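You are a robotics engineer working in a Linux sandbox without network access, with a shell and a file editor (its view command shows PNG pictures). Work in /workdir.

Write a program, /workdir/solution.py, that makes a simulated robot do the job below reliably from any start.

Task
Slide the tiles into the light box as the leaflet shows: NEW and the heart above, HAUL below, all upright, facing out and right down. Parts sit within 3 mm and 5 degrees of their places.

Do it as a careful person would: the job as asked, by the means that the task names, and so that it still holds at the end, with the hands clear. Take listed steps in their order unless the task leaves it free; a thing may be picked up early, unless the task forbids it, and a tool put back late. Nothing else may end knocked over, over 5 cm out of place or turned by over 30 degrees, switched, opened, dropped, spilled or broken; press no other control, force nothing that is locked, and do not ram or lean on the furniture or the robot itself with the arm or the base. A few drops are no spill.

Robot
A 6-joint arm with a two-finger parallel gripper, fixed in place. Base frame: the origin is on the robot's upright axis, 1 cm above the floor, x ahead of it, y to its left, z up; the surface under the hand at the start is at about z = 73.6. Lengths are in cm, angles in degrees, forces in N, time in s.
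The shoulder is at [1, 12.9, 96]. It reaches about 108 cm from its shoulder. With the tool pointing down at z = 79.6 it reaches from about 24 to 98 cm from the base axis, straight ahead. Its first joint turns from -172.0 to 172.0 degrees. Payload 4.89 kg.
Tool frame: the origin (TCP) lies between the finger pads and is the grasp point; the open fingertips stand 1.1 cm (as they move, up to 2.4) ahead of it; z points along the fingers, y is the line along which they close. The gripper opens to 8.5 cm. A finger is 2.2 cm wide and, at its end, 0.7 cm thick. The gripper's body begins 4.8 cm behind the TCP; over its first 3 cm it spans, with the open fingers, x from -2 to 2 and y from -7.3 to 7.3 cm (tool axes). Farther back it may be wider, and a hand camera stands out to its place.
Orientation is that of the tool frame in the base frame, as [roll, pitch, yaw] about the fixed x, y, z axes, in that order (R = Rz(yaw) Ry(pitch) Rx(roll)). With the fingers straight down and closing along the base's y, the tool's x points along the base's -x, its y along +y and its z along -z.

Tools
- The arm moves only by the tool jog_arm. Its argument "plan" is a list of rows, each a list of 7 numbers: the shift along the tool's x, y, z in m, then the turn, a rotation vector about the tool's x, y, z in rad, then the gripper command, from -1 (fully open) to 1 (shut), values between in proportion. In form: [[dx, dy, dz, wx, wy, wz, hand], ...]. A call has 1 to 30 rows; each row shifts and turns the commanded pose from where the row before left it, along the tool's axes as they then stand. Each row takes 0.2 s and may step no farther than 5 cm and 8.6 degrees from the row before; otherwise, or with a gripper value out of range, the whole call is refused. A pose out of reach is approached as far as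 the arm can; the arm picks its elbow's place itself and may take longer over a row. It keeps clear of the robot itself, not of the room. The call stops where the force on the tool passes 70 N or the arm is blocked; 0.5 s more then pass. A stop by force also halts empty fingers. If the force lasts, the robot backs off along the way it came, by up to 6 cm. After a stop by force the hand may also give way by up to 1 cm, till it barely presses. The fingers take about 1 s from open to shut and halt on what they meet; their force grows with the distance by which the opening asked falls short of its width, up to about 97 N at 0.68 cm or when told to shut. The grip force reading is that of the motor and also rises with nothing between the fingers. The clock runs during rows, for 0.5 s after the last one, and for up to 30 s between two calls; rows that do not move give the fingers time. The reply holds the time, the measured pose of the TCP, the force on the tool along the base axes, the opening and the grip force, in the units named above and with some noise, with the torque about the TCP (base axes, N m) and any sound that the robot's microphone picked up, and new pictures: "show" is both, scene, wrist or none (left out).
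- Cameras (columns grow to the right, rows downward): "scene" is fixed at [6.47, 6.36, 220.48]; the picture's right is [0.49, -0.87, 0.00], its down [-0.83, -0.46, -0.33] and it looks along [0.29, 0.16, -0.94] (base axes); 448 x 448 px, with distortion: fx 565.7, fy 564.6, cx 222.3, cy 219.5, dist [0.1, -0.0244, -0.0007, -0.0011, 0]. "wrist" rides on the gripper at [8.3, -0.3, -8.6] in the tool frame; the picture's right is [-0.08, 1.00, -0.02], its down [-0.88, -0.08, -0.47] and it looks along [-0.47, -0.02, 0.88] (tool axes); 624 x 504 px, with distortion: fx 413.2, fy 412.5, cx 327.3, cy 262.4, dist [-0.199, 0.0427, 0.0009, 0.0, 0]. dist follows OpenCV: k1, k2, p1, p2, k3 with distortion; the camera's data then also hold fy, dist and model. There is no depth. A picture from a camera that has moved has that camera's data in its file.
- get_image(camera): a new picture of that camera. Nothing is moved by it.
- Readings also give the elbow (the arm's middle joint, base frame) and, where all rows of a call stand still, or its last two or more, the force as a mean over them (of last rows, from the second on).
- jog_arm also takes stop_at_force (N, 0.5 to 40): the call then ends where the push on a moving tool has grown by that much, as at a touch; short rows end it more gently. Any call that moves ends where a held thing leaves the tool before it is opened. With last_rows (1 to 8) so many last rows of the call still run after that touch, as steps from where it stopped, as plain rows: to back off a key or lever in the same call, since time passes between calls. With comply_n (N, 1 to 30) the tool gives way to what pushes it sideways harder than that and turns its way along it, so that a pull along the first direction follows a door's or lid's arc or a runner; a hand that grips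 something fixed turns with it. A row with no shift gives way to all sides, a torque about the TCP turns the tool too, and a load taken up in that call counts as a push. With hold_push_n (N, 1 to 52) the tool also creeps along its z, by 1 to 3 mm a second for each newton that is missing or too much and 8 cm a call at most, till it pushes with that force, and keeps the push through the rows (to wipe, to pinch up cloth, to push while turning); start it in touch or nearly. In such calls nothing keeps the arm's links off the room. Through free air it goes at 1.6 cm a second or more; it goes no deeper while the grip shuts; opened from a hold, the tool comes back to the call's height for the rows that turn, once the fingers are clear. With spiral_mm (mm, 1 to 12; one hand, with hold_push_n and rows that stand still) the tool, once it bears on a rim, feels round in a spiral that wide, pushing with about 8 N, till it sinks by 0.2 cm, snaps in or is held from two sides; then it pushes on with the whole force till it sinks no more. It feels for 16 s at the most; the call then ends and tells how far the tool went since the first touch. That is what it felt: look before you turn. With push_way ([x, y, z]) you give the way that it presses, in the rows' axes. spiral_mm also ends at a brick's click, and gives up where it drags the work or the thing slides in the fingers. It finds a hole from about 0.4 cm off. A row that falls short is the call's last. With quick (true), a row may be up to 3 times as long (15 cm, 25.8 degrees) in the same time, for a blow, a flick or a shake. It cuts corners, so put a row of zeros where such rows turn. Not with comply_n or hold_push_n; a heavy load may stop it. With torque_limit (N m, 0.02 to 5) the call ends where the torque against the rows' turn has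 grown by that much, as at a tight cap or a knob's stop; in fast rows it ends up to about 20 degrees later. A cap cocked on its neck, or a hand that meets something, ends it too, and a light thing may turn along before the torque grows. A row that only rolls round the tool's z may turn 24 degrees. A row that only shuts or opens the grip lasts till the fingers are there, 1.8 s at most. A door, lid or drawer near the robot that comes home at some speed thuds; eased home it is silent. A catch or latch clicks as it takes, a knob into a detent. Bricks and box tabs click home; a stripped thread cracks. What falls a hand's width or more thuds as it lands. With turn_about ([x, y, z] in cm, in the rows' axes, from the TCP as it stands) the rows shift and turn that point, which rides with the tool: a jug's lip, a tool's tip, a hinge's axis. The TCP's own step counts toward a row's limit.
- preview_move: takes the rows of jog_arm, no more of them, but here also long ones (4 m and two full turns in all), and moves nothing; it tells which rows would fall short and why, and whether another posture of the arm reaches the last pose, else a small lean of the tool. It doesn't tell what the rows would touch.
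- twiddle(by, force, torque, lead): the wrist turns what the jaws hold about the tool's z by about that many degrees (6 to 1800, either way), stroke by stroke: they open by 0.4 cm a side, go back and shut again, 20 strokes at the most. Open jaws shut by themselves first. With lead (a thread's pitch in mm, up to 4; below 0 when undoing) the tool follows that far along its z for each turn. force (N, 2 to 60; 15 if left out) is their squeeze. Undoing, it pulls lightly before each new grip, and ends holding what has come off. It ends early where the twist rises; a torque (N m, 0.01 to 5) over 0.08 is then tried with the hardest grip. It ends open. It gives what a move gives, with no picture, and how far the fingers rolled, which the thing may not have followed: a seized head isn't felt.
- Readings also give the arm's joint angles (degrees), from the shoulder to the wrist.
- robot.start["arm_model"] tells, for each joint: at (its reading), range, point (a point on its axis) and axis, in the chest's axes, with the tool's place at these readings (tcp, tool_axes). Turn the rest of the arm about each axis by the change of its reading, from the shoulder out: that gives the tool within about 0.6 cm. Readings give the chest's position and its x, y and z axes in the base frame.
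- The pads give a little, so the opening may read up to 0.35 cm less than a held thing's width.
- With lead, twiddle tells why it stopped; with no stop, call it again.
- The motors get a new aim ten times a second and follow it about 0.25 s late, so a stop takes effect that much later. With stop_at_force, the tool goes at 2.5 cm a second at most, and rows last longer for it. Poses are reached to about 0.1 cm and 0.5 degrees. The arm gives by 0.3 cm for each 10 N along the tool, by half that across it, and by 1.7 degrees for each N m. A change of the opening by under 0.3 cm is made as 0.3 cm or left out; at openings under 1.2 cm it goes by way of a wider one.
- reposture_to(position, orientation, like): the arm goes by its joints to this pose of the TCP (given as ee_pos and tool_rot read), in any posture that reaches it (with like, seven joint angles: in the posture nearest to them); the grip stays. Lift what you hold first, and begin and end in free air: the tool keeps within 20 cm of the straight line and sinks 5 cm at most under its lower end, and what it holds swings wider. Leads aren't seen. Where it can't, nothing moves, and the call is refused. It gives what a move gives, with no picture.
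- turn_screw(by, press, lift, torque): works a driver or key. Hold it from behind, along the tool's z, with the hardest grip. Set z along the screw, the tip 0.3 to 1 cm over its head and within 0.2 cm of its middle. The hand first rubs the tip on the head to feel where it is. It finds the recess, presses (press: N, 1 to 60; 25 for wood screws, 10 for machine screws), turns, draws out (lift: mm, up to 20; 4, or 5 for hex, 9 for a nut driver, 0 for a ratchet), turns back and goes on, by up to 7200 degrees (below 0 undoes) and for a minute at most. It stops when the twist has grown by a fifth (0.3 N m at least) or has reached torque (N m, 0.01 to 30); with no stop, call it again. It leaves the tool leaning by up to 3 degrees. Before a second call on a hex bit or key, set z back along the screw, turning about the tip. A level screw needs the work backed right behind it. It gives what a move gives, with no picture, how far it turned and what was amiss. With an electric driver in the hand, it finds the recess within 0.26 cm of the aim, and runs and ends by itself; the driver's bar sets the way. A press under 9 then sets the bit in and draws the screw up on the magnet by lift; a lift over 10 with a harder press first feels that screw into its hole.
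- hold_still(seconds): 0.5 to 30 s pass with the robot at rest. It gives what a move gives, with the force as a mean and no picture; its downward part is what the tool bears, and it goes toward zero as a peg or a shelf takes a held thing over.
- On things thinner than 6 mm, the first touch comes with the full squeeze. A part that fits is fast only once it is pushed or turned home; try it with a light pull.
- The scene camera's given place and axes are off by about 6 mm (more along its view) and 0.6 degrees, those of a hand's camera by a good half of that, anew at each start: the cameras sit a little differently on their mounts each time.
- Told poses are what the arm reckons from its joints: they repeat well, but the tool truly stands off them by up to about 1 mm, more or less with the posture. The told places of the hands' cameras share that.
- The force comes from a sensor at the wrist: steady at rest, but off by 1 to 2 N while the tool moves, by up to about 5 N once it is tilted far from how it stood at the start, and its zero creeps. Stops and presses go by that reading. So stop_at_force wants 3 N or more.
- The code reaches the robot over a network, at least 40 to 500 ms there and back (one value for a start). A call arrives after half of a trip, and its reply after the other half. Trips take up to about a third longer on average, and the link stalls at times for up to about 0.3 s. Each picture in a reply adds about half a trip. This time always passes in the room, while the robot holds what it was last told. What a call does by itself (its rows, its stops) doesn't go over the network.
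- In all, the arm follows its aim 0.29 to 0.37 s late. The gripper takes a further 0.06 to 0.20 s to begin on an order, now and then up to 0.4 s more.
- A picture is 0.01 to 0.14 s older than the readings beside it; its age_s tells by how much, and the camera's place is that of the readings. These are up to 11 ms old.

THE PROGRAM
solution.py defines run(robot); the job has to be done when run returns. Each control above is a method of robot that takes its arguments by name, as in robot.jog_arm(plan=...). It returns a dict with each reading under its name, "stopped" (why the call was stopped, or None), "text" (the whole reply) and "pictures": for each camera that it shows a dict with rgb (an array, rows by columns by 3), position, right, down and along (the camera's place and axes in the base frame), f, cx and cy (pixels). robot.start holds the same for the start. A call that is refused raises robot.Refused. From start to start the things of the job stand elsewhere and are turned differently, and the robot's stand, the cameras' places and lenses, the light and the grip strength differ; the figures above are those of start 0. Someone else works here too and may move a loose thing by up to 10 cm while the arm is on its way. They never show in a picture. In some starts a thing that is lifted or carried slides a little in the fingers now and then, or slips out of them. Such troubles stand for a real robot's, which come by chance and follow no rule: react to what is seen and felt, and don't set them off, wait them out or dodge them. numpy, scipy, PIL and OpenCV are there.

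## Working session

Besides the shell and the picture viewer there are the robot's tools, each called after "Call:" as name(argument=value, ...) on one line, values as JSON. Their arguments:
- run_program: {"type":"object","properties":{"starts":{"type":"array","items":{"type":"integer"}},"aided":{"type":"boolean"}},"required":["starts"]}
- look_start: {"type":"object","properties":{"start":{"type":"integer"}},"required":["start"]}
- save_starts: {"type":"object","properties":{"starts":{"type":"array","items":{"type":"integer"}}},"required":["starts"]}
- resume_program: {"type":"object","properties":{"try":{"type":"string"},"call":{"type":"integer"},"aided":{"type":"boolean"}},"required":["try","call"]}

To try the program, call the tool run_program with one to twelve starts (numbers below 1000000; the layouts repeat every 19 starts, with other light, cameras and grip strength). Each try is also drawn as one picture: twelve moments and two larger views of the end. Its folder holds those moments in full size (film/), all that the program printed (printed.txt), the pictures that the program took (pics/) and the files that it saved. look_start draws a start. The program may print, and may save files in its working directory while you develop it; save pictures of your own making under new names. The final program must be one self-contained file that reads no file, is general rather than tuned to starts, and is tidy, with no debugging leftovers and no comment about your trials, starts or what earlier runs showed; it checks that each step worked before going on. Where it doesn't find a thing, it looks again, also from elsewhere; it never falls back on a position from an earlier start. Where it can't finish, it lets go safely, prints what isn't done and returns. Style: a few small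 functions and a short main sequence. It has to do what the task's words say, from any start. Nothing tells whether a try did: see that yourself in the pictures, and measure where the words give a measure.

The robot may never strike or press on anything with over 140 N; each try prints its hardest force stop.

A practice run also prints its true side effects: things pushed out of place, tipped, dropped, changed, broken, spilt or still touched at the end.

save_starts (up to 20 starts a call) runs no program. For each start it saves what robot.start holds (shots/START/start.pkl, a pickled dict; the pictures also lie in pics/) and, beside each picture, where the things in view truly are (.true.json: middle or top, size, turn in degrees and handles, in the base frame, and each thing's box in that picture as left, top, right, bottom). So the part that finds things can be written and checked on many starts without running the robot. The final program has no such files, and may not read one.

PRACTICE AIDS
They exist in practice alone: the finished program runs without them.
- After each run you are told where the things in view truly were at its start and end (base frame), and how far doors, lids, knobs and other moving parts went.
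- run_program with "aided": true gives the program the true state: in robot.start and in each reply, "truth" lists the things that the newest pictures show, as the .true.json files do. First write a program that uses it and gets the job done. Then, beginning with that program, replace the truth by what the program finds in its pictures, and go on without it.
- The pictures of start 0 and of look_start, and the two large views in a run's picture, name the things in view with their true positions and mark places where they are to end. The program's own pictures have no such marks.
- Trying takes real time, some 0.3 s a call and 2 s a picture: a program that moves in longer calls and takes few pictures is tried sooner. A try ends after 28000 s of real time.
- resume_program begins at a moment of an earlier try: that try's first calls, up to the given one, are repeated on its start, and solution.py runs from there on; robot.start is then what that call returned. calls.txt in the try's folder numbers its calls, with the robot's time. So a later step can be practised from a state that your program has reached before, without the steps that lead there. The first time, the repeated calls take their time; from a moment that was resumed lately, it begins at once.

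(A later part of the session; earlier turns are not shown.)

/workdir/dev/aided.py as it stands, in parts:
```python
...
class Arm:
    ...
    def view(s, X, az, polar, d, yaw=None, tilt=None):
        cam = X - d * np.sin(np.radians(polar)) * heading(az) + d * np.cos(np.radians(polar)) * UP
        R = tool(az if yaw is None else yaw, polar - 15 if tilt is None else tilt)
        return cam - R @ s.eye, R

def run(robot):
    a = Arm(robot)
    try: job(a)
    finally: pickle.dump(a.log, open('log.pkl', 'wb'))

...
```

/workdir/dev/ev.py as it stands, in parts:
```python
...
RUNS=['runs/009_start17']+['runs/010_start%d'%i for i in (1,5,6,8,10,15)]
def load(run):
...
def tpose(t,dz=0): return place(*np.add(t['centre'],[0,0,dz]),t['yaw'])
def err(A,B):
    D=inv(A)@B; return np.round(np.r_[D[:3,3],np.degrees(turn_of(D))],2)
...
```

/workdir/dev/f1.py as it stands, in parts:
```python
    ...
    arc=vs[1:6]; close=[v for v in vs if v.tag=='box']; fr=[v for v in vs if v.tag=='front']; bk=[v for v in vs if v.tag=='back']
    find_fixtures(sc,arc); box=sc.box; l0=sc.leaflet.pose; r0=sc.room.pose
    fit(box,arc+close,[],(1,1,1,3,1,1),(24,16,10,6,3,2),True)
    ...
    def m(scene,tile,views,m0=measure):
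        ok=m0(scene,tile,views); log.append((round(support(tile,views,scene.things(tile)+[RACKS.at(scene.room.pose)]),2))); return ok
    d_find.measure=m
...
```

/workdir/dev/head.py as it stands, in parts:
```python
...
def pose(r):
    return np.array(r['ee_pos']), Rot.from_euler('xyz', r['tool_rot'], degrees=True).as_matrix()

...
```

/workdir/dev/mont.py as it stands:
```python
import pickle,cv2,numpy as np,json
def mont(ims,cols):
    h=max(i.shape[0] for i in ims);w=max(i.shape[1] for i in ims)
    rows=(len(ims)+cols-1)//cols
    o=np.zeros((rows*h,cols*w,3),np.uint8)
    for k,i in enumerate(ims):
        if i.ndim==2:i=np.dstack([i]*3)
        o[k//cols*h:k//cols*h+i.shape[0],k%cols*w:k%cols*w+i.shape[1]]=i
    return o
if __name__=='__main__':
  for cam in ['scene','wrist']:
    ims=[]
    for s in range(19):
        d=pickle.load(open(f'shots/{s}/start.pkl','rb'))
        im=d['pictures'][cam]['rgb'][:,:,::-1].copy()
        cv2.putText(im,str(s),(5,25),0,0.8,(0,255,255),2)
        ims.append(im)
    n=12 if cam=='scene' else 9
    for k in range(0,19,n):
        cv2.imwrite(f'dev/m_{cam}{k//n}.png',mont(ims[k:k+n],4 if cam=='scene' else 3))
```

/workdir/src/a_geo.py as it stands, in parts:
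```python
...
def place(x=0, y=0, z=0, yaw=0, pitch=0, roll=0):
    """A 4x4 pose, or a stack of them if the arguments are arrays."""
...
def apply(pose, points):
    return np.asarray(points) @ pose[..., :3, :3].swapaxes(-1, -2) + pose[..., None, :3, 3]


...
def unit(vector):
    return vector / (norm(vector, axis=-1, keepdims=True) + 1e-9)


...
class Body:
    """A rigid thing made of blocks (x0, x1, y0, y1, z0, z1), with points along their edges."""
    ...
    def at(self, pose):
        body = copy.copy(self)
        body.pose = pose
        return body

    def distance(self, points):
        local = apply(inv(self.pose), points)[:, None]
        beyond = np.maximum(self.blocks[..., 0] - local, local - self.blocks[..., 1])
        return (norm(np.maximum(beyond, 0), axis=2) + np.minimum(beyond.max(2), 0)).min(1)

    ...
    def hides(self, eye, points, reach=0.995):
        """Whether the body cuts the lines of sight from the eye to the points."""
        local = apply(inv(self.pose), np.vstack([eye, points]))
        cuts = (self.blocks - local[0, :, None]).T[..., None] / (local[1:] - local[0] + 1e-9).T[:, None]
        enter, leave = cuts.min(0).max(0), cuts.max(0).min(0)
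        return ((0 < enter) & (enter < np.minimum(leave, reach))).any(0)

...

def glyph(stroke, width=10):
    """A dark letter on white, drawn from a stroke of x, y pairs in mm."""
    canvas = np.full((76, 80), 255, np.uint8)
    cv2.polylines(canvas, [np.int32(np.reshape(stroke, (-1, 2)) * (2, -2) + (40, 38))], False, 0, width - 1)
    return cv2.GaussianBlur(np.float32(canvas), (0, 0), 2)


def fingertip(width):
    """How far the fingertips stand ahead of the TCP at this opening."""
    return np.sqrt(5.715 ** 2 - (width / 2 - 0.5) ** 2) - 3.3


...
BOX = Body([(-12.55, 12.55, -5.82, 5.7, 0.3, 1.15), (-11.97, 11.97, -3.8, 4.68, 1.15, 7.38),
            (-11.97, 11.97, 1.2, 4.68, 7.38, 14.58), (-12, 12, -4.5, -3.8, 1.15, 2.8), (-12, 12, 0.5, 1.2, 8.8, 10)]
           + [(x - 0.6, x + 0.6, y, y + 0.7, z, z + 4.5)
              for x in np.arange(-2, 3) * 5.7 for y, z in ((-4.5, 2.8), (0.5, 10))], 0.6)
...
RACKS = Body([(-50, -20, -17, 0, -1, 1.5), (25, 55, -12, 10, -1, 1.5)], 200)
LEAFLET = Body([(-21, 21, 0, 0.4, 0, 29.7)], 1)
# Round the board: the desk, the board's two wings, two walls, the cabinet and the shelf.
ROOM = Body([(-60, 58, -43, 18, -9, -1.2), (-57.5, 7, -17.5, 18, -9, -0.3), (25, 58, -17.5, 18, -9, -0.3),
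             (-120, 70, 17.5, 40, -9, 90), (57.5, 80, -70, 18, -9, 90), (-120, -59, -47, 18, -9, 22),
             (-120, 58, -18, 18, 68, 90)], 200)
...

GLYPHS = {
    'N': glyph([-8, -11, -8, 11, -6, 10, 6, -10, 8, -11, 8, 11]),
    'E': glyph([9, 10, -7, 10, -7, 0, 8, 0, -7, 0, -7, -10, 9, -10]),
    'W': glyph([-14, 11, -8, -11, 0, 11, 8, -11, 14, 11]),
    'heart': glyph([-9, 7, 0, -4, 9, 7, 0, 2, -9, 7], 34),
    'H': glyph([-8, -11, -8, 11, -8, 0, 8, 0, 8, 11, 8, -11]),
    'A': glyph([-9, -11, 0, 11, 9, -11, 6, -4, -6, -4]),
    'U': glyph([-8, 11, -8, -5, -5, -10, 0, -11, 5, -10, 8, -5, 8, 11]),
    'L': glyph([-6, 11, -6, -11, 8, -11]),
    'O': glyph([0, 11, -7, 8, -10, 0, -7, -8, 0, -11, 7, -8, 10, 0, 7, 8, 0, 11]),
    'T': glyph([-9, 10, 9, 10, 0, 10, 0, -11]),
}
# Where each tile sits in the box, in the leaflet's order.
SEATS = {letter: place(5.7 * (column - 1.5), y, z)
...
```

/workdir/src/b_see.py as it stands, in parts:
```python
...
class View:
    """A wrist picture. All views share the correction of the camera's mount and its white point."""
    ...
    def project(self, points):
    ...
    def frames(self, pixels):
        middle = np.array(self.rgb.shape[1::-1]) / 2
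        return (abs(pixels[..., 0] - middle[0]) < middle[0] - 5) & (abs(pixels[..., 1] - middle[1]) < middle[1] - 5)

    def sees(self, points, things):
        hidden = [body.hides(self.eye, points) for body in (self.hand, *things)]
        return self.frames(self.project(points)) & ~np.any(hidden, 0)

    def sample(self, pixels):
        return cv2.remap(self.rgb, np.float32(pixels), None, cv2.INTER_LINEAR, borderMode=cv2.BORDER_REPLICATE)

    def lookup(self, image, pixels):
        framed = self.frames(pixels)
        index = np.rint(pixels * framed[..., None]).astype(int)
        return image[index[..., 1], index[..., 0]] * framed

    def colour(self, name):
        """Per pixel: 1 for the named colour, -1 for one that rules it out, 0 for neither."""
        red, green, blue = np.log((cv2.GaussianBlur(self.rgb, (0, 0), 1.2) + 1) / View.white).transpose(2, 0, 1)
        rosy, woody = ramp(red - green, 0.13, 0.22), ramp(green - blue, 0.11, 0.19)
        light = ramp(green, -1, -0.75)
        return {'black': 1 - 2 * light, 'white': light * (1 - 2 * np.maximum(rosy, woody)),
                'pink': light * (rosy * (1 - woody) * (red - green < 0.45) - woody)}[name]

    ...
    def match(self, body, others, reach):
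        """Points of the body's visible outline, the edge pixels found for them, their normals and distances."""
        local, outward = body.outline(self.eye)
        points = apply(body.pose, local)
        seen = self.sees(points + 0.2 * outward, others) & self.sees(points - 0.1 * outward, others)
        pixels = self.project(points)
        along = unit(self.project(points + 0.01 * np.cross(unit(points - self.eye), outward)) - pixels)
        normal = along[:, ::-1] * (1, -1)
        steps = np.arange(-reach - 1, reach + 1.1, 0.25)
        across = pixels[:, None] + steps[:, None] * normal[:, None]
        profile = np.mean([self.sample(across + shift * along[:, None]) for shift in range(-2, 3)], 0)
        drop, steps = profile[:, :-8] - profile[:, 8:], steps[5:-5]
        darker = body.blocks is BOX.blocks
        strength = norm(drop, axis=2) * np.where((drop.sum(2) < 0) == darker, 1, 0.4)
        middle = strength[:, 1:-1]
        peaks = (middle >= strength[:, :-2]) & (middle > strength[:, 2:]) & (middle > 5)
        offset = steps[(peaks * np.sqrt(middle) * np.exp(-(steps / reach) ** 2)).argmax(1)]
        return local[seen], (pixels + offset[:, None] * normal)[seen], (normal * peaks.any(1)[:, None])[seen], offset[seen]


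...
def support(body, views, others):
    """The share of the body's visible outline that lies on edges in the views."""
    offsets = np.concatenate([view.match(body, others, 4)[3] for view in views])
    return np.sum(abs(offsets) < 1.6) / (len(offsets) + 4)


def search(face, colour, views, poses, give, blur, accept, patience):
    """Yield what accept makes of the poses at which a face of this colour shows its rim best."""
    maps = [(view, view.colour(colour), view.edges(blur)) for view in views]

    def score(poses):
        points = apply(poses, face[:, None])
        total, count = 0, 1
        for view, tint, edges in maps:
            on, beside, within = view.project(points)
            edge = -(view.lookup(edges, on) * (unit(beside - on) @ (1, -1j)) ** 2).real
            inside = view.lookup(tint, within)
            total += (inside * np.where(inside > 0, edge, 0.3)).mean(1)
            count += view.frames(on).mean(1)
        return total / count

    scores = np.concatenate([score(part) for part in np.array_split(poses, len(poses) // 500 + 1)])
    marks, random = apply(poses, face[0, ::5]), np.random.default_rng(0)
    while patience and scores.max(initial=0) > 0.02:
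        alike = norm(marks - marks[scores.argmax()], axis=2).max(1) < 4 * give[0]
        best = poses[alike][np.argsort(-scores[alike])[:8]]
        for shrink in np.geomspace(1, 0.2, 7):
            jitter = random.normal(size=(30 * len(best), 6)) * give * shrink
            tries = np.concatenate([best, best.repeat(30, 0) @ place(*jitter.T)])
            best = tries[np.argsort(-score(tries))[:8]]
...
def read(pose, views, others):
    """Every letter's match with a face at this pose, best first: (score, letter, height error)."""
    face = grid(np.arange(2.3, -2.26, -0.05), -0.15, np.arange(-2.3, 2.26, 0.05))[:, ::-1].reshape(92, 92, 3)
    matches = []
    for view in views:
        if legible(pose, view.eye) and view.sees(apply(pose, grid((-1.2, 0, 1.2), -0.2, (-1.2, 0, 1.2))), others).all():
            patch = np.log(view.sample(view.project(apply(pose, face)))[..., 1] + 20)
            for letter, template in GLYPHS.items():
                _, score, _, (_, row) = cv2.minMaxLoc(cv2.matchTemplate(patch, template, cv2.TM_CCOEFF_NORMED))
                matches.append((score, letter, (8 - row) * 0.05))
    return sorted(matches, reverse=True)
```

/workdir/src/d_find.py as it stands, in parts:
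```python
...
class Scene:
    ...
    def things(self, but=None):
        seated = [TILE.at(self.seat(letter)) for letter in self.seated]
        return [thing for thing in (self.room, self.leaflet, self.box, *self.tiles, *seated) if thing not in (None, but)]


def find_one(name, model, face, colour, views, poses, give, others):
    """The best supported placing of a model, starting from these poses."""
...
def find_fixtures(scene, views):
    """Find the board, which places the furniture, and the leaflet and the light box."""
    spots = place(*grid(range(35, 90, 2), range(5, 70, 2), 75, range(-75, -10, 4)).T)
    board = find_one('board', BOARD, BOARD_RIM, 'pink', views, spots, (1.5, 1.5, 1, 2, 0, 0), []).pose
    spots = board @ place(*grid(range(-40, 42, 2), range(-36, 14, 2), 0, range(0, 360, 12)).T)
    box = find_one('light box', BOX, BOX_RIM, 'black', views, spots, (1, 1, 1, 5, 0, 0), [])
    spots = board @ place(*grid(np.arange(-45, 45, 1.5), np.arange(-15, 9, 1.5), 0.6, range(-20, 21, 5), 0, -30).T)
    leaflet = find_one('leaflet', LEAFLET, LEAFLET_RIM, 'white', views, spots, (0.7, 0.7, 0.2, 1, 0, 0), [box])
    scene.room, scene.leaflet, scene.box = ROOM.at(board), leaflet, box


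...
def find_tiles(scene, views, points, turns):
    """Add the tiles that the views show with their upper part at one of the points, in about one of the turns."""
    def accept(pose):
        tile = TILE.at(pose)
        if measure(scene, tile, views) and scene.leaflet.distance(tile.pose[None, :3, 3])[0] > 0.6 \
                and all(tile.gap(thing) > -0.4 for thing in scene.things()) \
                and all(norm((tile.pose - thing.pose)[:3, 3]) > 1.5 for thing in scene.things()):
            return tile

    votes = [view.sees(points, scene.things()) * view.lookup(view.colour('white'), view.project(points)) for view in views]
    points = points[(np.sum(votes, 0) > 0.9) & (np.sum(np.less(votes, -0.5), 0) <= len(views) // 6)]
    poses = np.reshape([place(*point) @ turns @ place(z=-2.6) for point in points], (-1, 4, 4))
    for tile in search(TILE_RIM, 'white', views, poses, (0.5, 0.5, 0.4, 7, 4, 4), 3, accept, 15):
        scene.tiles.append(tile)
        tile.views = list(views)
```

```bash
cd /workdir && cat > dev/sub.py <<'EOF'
def sub(f,*pairs):
    f='/workdir/'+f; s=open(f).read()
    for a,b in zip(pairs[::2],pairs[1::2]):
        if isinstance(a,tuple):
            i=s.index(a[0]); j=s.index(a[1],i+1) if a[1] else len(s); s=s[:i]+b+s[j:]
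        else:
            assert s.count(a)==1,(s.count(a),a); s=s.replace(a,b)
    open(f,'w').write(s)
EOF
python3 - <<'EOF'
import sys; sys.path.insert(0,'dev')
from sub import sub
sub('src/a_geo.py',('def glyph','def fingertip'),'''def glyph(stroke, width=4, height=25):
    """A dark letter on white, drawn from a stroke of x, y pairs. All in mm, at 2 pixels a mm."""
    canvas = np.full((76, 80), 255, np.uint8)
    points = np.int32(np.reshape(stroke, (-1, 2)) * (2, -2) + (40, height))
    cv2.polylines(canvas[38 - height:38 + height], [points], False, 0, 2 * width)
    return cv2.GaussianBlur(np.float32(canvas), (0, 0), 2.5)


''',('GLYPHS = {','# Where each'),'''GLYPHS = {
    'N': glyph([-8, -13, -8, 13, 8, -13, 8, 13]),
    'E': glyph([9, 10.5, -7, 10.5, -7, 0, 8, 0, -7, 0, -7, -10.5, 9, -10.5]),
    'W': glyph([-14.5, 13, -7.5, -13, 0, 13, 7.5, -13, 14.5, 13]),
    'heart': glyph([-9, 7, 0, -4, 9, 7, 0, 2, -9, 7], 17, 36),
    'H': glyph([-8, -13, -8, 13, -8, 0, 8, 0, 8, 13, 8, -13]),
    'A': glyph([-10, -13, 0, 13, 10, -13, 6, -4, -6, -4]),
    'U': glyph([-8, 13, -8, -5, -5, -10, 0, -11, 5, -10, 8, -5, 8, 13]),
    'L': glyph([-6, 13, -6, -10.5, 8, -10.5]),
    'O': glyph(10.5 * place(yaw=np.arange(0, 361, 20))[:, :2, 0], 4, 28),
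    'T': glyph([-9, 10.5, 9, 10.5, 0, 10.5, 0, -13]),
}
''',"LEAFLET = Body([(-21, 21, 0, 0.4, 0, 29.7)], 1)","SHEET = Body([(-21, 21, 0, 0.4, 0, 29.7)], 1)\nLEAFLET = Body([(-21, 21, 0, 18, -0.7, 29.7)], 1)")
sub('src/b_see.py',"""patch = np.log(view.sample(view.project(apply(pose, face)))[..., 1] + 20)""","""patch = view.sample(view.project(apply(pose, face)))[..., 1]
            patch = patch / np.float32(np.percentile(patch, 85, axis=1, keepdims=True) + 1)""",
"(middle > 5)","(middle > np.maximum(8, 0.25 * middle.max(1, keepdims=True)))","others, 4)[3]","others, 7)[3]")
sub('src/d_find.py',"find_one('leaflet', LEAFLET,","find_one('leaflet', SHEET,","ROOM.at(board), leaflet, box","ROOM.at(board), LEAFLET.at(leaflet.pose), box",
"    votes = [view","    points = points[np.all([thing.distance(points) > 0.3 for thing in scene.things()], 0)]\n    votes = [view")
sub('dev/f1.py',"log.append((round(","log.append((int(min(norm(tpose(t)[:3,3]-tile.pose[:3,3]) for t in close[0].T.values())<.6),round(")
EOF
python3 dev/f1.py
```

```text
runs/009_start17 [-0.01  0.    0.   -0.15  0.61  0.4 ] [0.91, 0.93, 0.95, 0.95, 0.94, 0.95] leaf [-29.96  -2.39   0.67 -30.    -0.02  -0.08] [-0.49 -0.27 -0.17] [-0.46 -0.06 -0.15] 18
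   6 [(1, 0.9), (0, 0.34), (0, 0.43), (0, 0.48), (1, 0.94), (1, 0.9), (1, 0.87), (0, 0.21), (0, 0.16), (0, 0.66), (0, 0.44), (0, 0.42), (0, 0.5), (0, 0.19), (0, 0.44), (1, 0.94), (0, 0.41), (0, 0.47), (1, 0.81), (0, 0.94), (0, 0.63)] 36
   heart=heart 0.98/0.64 d0.17 a1 | o=O 0.96/0.77 d0.15 a1 | u=U 0.97/0.78 d0.16 a0 | n=N 0.95/0.80 d0.10 a2 | l=L 0.99/0.73 d0.13 a0 | e=E 0.94/0.76 d0.17 a4
runs/010_start1 [ 0.14  0.09 -0.06  0.03 -0.18 -0.01] [0.89, 0.94, 0.94] leaf [-30.08  -2.39   0.84 -30.    -0.1   -0.37] [-0.3  -0.55  0.24] [-0.38 -0.22  0.35] 16
   11 [(1, 0.81), (0, 0.0), (0, 0.61), (0, 0.86), (0, 0.76), (0, 0.75), (1, 0.95), (1, 0.94), (1, 0.89), (0, 0.97), (0, 0.39), (1, 0.9), (0, 0.56), (1, 0.93), (0, 0.6), (0, 0.4), (1, 0.92), (0, 0.85), (0, 0.43), (1, 0.9), (0, 0.43), (0, 0.59), (0, 0.65), (0, 0.45), (1, 0.86), (0, 0.67)] 31
   a=A 0.98/0.66 d0.14 a0 | w=None 0.00/0.00 d15.82 a72 | w=None 0.00/0.00 d19.69 a72 | l=L 0.96/0.70 d0.15 a0 | o=O 0.96/0.78 d0.14 a1 | w=W 0.93/0.59 d0.09 a2 | t=T 0.97/0.50 d0.20 a1 | heart=heart 0.98/0.63 d0.12 a0 | h=H 0.95/0.83 d0.10 a0 | e=E 0.95/0.80 d0.05 a3 | n=N 0.97/0.83 d0.07 a1
runs/010_start5 [-0.07 -0.   -0.04  0.01  0.03 -0.11] [0.8, 0.88, 0.92, 0.89] leaf [-30.03  -2.36   0.6  -30.    -0.02  -0.07] [0.18 0.45 0.29] [0.23 0.27 0.3 ] 17
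   11 [(1, 0.91), (1, 0.95), (1, 0.98), (1, 0.95), (1, 0.93), (1, 0.88), (0, 0.41), (1, 0.94), (0, 0.96), (1, 0.95), (0, 0.54), (0, 0.6), (1, 0.97), (0, 0.7), (0, 0.9), (0, 0.96), (0, 0.65), (0, 0.96), (0, 0.29), (0, 0.51), (0, 0.39), (0, 0.78), (0, 0.96), (0, 0.71), (0, 0.83), (1, 0.86)] 35
   heart=heart 0.97/0.61 d0.14 a0 | h=H 0.97/0.85 d0.11 a0 | e=E 0.97/0.77 d0.13 a0 | w=W 0.92/0.59 d0.26 a2 | l=L 0.98/0.71 d0.27 a1 | o=O 0.96/0.78 d0.16 a1 | a=A 0.96/0.63 d0.17 a0 | t=T 0.95/0.50 d0.16 a1 | n=N 0.96/0.80 d0.10 a1 | u=None 0.00/0.00 d0.13 a1 | w=None 0.00/0.00 d13.58 a79
runs/010_start6 [ 0.05  0.01 -0.08  0.08 -0.    0.38] [0.8, 0.85, 0.94, 0.86] leaf [-30.1   -2.41   0.62 -30.    -0.08  -0.3 ] [-0.3   1.08 -0.36] [-0.32  0.62 -0.58] 19
   9 [(1, 0.94), (1, 0.96), (0, 0.74), (0, 0.0), (0, 0.12), (1, 0.9), (1, 0.89), (1, 0.95), (0, 0.93), (0, 0.53), (0, 0.35), (1, 0.89), (0, 0.33), (0, 0.63), (1, 0.97), (0, 0.77), (0, 0.14), (0, 0.56), (1, 0.91), (0, 0.58), (1, 0.96), (0, 0.94), (0, 0.94), (0, 0.96)] 35
   o=O 0.96/0.79 d0.05 a2 | w=W 0.97/0.64 d0.09 a0 | u=None 0.00/0.00 d12.16 a111 | e=E 0.95/0.79 d0.12 a0 | u=U 0.95/0.78 d0.07 a2 | heart=heart 0.96/0.61 d0.06 a2 | t=T 0.97/0.50 d0.06 a0 | h=H 0.95/0.82 d0.09 a3 | l=L 0.82/0.58 d0.08 a1
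runs/010_start8 [-0.03  0.01 -0.11 -0.06  0.09 -0.17] [0.79, 0.95, 0.9] leaf [-29.98  -2.42   0.88 -30.    -0.12  -0.43] [ 0.45 -2.08  0.05] [-0.09  0.14  0.62] 18
   8 [(1, 0.9), (1, 0.98), (0, 0.76), (0, 0.45), (1, 0.87), (0, 0.68), (1, 0.91), (0, 0.39), (1, 0.93), (0, 0.5), (0, 0.46), (0, 0.49), (0, 0.0), (0, 0.43), (1, 0.93), (0, 0.42), (0, 0.47), (1, 0.91), (1, 0.85), (0, 0.51), (0, 0.32), (0, 0.36), (0, 0.69)] 31
   heart=None 0.00/0.00 d0.29 a0 | a=None 0.00/0.00 d0.12 a0 | e=None 0.00/0.00 d12.64 a69 | e=None 0.00/0.00 d0.05 a3 | w=W 0.96/0.60 d0.13 a1 | o=O 0.95/0.77 d0.07 a3 | u=None 0.00/0.00 d0.08 a177 | t=T 0.97/0.53 d0.14 a0
runs/010_start10 [-0.05  0.01 -0.04  0.05  0.07 -0.14] [0.73, 0.85, 0.94, 0.87] leaf [-30.03  -1.98   1.28 -30.    -0.02  -0.08] [-6.42 -1.35 -2.83] [ 0.24 -0.08 -0.19] 18
   7 [(1, 0.84), (1, 0.93), (0, 0.58), (1, 0.89), (1, 0.94), (1, 0.88), (0, 0.95), (0, 0.6), (1, 0.86), (0, 0.42), (0, 0.76), (1, 0.84), (0, 0.9), (0, 0.65), (1, 0.87), (0, 0.55), (0, 0.45), (0, 0.77), (0, 0.05), (0, 0.65), (0, 0.58), (0, 0.72)] 31
   heart=heart 0.76/0.51 d0.06 a1 | n=N 0.97/0.82 d0.12 a2 | l=L 0.91/0.70 d0.11 a0 | h=H 0.98/0.84 d0.10 a0 | o=O 0.96/0.78 d0.07 a2 | a=A 0.94/0.61 d0.17 a3 | w=W 0.93/0.57 d0.02 a2
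runs/010_start15 [ 0.04  0.11 -0.11 -0.14  0.43 -0.43] [0.86, 0.94, 0.93] leaf [-30.04  -2.37   0.59 -30.    -0.04  -0.16] [-0.21  0.64 -0.45] [-0.25  0.34 -0.66] 18
   11 [(1, 0.94), (1, 0.89), (1, 0.9), (1, 0.96), (1, 0.96), (1, 0.91), (0, 0.48), (1, 0.92), (0, 0.45), (0, 0.73), (0, 0.93), (0, 0.9), (0, 0.68), (0, 0.54), (1, 0.91), (0, 0.79), (0, 0.68), (1, 0.87), (0, 0.46), (0, 0.75), (0, 0.41), (0, 0.65), (0, 0.78), (0, 0.42), (0, 0.47), (0, 0.6)] 32
   heart=heart 0.97/0.60 d0.10 a2 | a=A 0.97/0.64 d0.16 a0 | n=N 0.96/0.82 d0.13 a2 | l=L 0.98/0.71 d0.12 a1 | o=O 0.96/0.77 d0.17 a2 | h=H 0.97/0.84 d0.17 a1 | e=E 0.95/0.75 d0.17 a0 | n=None 0.00/0.00 d12.04 a103 | t=T 0.95/0.49 d0.17 a1 | n=None 0.00/0.00 d19.53 a104 | u=U 0.96/0.78 d0.16 a1
```

```bash
cd /workdir && python3 - <<'EOF'
import sys; sys.path.insert(0,'dev')
from sub import sub
sub('src/b_see.py',("    def sees(","    def sample"),'''    def hidden(self, points, things):
        return np.any([body.hides(self.eye, points) for body in things], 0)

    def sees(self, points, things):
        return self.frames(self.project(points)) & ~self.hidden(points, [self.hand, *things])

''',("def search(","    scores = "),'''def search(face, colour, views, others, poses, give, blur, accept, patience):
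    """Yield what accept makes of the poses at which a face of this colour shows its rim best."""
    maps = [(view, view.colour(colour), view.edges(blur)) for view in views]

    def score(poses):
        points = apply(poses, face[:, None])
        total, count = np.zeros(len(poses)), np.ones(len(poses))
        for view, tint, edges in maps:
            shown = view.frames(view.project(points[0])).mean(1) * ~view.hidden(poses[:, :3, 3], others)
            on, beside, within = view.project(points[:, shown > 0])
            edge = -(view.lookup(edges, on) * (unit(beside - on) @ (1, -1j)) ** 2).real
            inside = view.lookup(tint, within)
            total[shown > 0] += (inside * np.where(inside > 0, edge, 0.3)).mean(1)
            count += shown
        return total / count

''')
sub('src/d_find.py',"search(face, colour, views, poses","search(face, colour, views, [], poses","views, poses, (0.5, 0.5, 0.4, 7, 4, 4), 3, accept, 15","views, scene.things(), poses, (0.5, 0.5, 0.2, 7, 1, 1), 3, accept, 15","thing.distance(points) > 0.3","thing.distance(points) > (1 if thing is scene.leaflet else 0)")
sub('dev/f1.py',"    find_fixtures(sc,arc); box","    import os; cf='/workdir/dev/cache_'+run[5:]\n    if os.path.exists(cf):\n        View.mount,a,b,c=pickle.load(open(cf,'rb')); sc.room,sc.leaflet,sc.box=ROOM.at(a),LEAFLET.at(b),BOX.at(c); find_fixtures=lambda *a:0\n    else: find_fixtures=d_find.find_fixtures\n    find_fixtures(sc,arc); box",
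"    log=[]","    log=[]; pickle.dump((View.mount,sc.room.pose,sc.leaflet.pose,sc.box.pose),open(cf,'wb'))",
"; return ok","\n        if not log[-1][0] and ok: print('      ghost',log[-1],err(sc.room.pose,tile.pose),sum(len(v.match(tile,sc.things(),3)[3]) for v in views))\n        return ok")
EOF
python3 dev/f1.py | cut -c1-330
```

```text
runs/009_start17 [-0.01  0.    0.   -0.15  0.61  0.4 ] [0.91, 0.93, 0.95, 0.95, 0.94, 0.95] leaf [-29.96  -2.39   0.67 -30.    -0.02  -0.08] [-0.49 -0.27 -0.17] [-0.46 -0.06 -0.15] 18
   6 [(0, 0.08), (0, 0.09), (1, 0.9), (0, 0.53), (0, 0.13), (1, 0.94), (1, 0.9), (0, 0.37), (0, 0.0), (1, 0.86), (0, 0.4), (0, 0.02), (0, 0.37), (1, 0.94), (0, 0.35), (1, 0.81), (0, 0.55), (0, 0.0), (0, 0.52), (0, 0.41), (0, 0.1)] 44
   heart=heart 0.98/0.64 d0.17 a1 | o=O 0.96/0.77 d0.14 a1 | u=U 0.96/0.78 d0.16 a0 | n=N 0.95/0.80 d0.10 a1 | l=L 0.99/0.73 d0.13 a0 | e=E 0.94/0.76 d0.17 a4
runs/010_start1 [ 0.14  0.09 -0.06  0.03 -0.18 -0.01] [0.89, 0.94, 0.94] leaf [-30.08  -2.39   0.84 -30.    -0.1   -0.37] [-0.3  -0.55  0.24] [-0.38 -0.22  0.35] 18
      ghost (0, 0.97) [  46.37   -6.63    3.84   -0.     -0.   -179.27] 189
      ghost (0, 0.69) [ -10.43  -14.74    3.33   -0.     -0.   -176.68] 77
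      ghost (0, 0.91) [-30.77   0.28   2.97   6.29  16.52 174.54] 40
   10 [(1, 0.81), (1, 0.96), (1, 0.94), (1, 0.89), (0, 0.97), (1, 0.93), (0, 0.18), (1, 0.9), (0, 0.51), (0, 0.45), (0, 0.34), (1, 0.91), (0, 0.69), (0, 0.45), (0, 0.51), (1, 0.89), (1, 0.85), (0, 0.49), (0, 0.43), (0, 0.63), (0, 0.51), (0, 0.39), (0, 0.46), (0, 0.91), (0, 0.42)] 37
   a=A 0.98/0.66 d0.14 a0 | l=L 0.96/0.70 d0.15 a0 | o=O 0.96/0.78 d0.14 a1 | w=W 0.93/0.59 d0.08 a2 | t=T 0.96/0.50 d0.21 a1 | h=H 0.95/0.83 d0.10 a0 | heart=heart 0.98/0.63 d0.12 a0 | e=E 0.95/0.80 d0.05 a3 | h=None 0.00/0.00 d19.56 a4 | n=N 0.97/0.83 d0.08 a1
runs/010_start5 [-0.07 -0.   -0.04  0.01  0.03 -0.11] [0.8, 0.88, 0.92, 0.89] leaf [-30.03  -2.36   0.6  -30.    -0.02  -0.07] [0.18 0.45 0.29] [0.23 0.27 0.3 ] 17
      ghost (0, 0.96) [  46.4    -6.51    3.68   -0.     -0.   -179.02] 214
      ghost (0, 0.81) [  -0.1   -13.45    2.51   -0.6    14.49 -174.69] 28
      ghost (0, 0.82) [ -17.19  -15.18    3.04    4.5     4.02 -176.39] 47
   11 [(1, 0.91), (1, 0.95), (1, 0.98), (0, 0.0), (1, 0.95), (1, 0.91), (0, 0.0), (1, 0.93), (1, 0.94), (0, 0.96), (1, 0.95), (0, 0.0), (0, 0.49), (0, 0.47), (1, 0.97), (0, 0.0), (0, 0.51), (0, 0.44), (0, 0.16), (0, 0.48), (0, 0.56), (0, 0.19), (0, 0.81), (0, 0.82), (0, 0.0), (0, 0.52)] 38
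   heart=heart 0.97/0.61 d0.14 a0 | h=H 0.97/0.85 d0.12 a0 | e=E 0.97/0.77 d0.13 a0 | w=W 0.93/0.59 d0.26 a2 | o=O 0.96/0.78 d0.24 a2 | l=L 0.98/0.71 d0.26 a1 | a=A 0.96/0.63 d0.17 a0 | t=T 0.95/0.50 d0.16 a1 | n=N 0.96/0.80 d0.10 a1 | u=None 0.00/0.00 d0.13 a1 | a=None 0.00/0.00 d14.57 a6
runs/010_start6 [ 0.05  0.01 -0.08  0.08 -0.    0.38] [0.8, 0.85, 0.94, 0.86] leaf [-30.1   -2.41   0.62 -30.    -0.08  -0.3 ] [-0.3   1.08 -0.36] [-0.32  0.62 -0.58] 20
      ghost (0, 0.93) [  46.39   -6.49    3.67   -0.     -0.   -179.89] 195
      ghost (0, 0.87) [-52.01   1.15   1.92 -16.73  28.57 112.94] 81
      ghost (0, 0.96) [-33.52  -0.08   3.37   6.29  30.33 171.77] 96
   8 [(1, 0.95), (1, 0.96), (0, 0.04), (1, 0.9), (1, 0.9), (1, 0.95), (0, 0.93), (0, 0.5), (0, 0.42), (1, 0.78), (0, 0.53), (1, 0.97), (0, 0.6), (0, 0.55), (0, 0.62), (0, 0.87), (0, 0.96), (0, 0.46), (0, 0.62), (1, 0.96), (0, 0.5), (0, 0.35), (0, 0.13)] 40
   o=O 0.96/0.79 d0.05 a2 | w=W 0.97/0.64 d0.07 a0 | e=E 0.95/0.79 d0.11 a0 | u=U 0.95/0.78 d0.08 a3 | heart=heart 0.96/0.61 d0.06 a2 | t=T 0.97/0.50 d0.05 a0 | h=H 0.95/0.82 d0.09 a3 | l=L 0.82/0.58 d0.08 a1
runs/010_start8 [-0.03  0.01 -0.11 -0.06  0.09 -0.17] [0.79, 0.95, 0.9] leaf [-29.98  -2.42   0.88 -30.    -0.12  -0.43] [ 0.45 -2.08  0.05] [-0.09  0.14  0.62] 18
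      ghost (0, 0.83) [ -4.55 -16.02   2.45   0.     0.   171.73] 20
      ghost (0, 0.79) [-15.81 -14.12   1.63  -7.72   0.99 165.25] 29
      ghost (0, 0.79) [-10.31 -14.84   3.44  -3.99   0.27 172.33] 35
   7 [(1, 0.88), (1, 0.98), (1, 0.87), (0, 0.43), (1, 0.91), (0, 0.36), (1, 0.93), (0, 0.83), (0, 0.26), (1, 0.93), (1, 0.85), (1, 0.91), (1, 0.84), (0, 0.42), (0, 0.44), (0, 0.79), (0, 0.16), (1, 0.78), (0, 0.79), (0, 0.41), (0, 0.47), (1, 0.93)] 35
   heart=None 0.00/0.00 d0.28 a0 | a=None 0.00/0.00 d0.12 a0 | e=None 0.00/0.00 d0.03 a3 | w=W 0.96/0.60 d0.13 a1 | o=O 0.95/0.77 d0.06 a3 | u=None 0.00/0.00 d0.09 a177 | t=T 0.97/0.53 d0.15 a0
runs/010_start10 [-0.05  0.01 -0.04  0.05  0.07 -0.14] [0.73, 0.85, 0.94, 0.87] leaf [-30.03  -1.98   1.28 -30.    -0.02  -0.08] [-6.42 -1.35 -2.83] [ 0.24 -0.08 -0.19] 20
      ghost (0, 0.95) [-30.81   0.08   2.97   6.8   22.85 173.52] 73
   7 [(1, 0.87), (1, 0.93), (1, 0.88), (1, 0.89), (0, 0.53), (1, 0.95), (0, 0.54), (0, 0.42), (0, 0.27), (0, 0.5), (1, 0.87), (0, 0.44), (0, 0.33), (0, 0.15), (0, 0.13), (0, 0.46), (0, 0.07), (1, 0.84), (1, 0.84), (0, 0.95), (0, 0.57), (0, 0.4)] 41
   heart=heart 0.76/0.51 d0.06 a1 | n=N 0.97/0.82 d0.12 a2 | o=O 0.96/0.78 d0.07 a2 | l=L 0.91/0.70 d0.11 a0 | h=H 0.98/0.84 d0.09 a0 | a=A 0.94/0.61 d0.17 a3 | w=W 0.93/0.57 d0.02 a2
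runs/010_start15 [ 0.04  0.11 -0.11 -0.14  0.43 -0.43] [0.86, 0.94, 0.93] leaf [-30.04  -2.37   0.59 -30.    -0.04  -0.16] [-0.21  0.64 -0.45] [-0.25  0.34 -0.66] 20
      ghost (0, 0.84) [-11.59 -16.03   3.07   0.     0.   167.77] 27
      ghost (0, 0.9) [  46.39   -6.59    3.79   -0.     -0.   -178.48] 213
      ghost (0, 0.84) [ -5.89 -17.1    2.83   0.     0.   169.31] 21
      ghost (0, 0.67) [  1.51 -18.4    2.42 -20.58   1.64 169.69] 23
   10 [(0, 0.19), (1, 0.94), (1, 0.89), (1, 0.89), (1, 0.96), (1, 0.96), (0, 0.24), (1, 0.91), (0, 0.38), (0, 0.5), (0, 0.84), (1, 0.92), (0, 0.33), (0, 0.9), (0, 0.41), (0, 0.33), (1, 0.91), (0, 0.59), (0, 0.84), (1, 0.87), (1, 0.96), (0, 0.48), (0, 0.53), (0, 0.0), (0, 0.67)] 40
   heart=heart 0.97/0.60 d0.09 a2 | a=A 0.97/0.64 d0.16 a0 | n=N 0.96/0.82 d0.13 a2 | l=L 0.98/0.71 d0.12 a1 | o=O 0.96/0.77 d0.16 a2 | h=H 0.97/0.84 d0.17 a1 | e=None 0.00/0.00 d19.33 a12 | e=E 0.95/0.75 d0.17 a0 | t=T 0.95/0.49 d0.17 a1 | u=U 0.96/0.78 d0.16 a1
```

```bash
cd /workdir && cat > dev/f3.py <<'EOF'
from ev import *
ims=[]
for run in (RUNS[0],RUNS[4],RUNS[5]):
    vs=load(run)
    for v in (vs[2],vs[5]):
        ims.append(v.lens['rgb'][::-1,::-1,::-1]); ims.append(np.uint8(127+127*v.colour('white'))[::-1,::-1])
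cv2.imwrite('/workdir/dev/a.png',cv2.resize(mont(ims,4),None,fx=.8,fy=.8,interpolation=cv2.INTER_AREA))
EOF
python3 dev/f3.py
```

```text
(no output)
```

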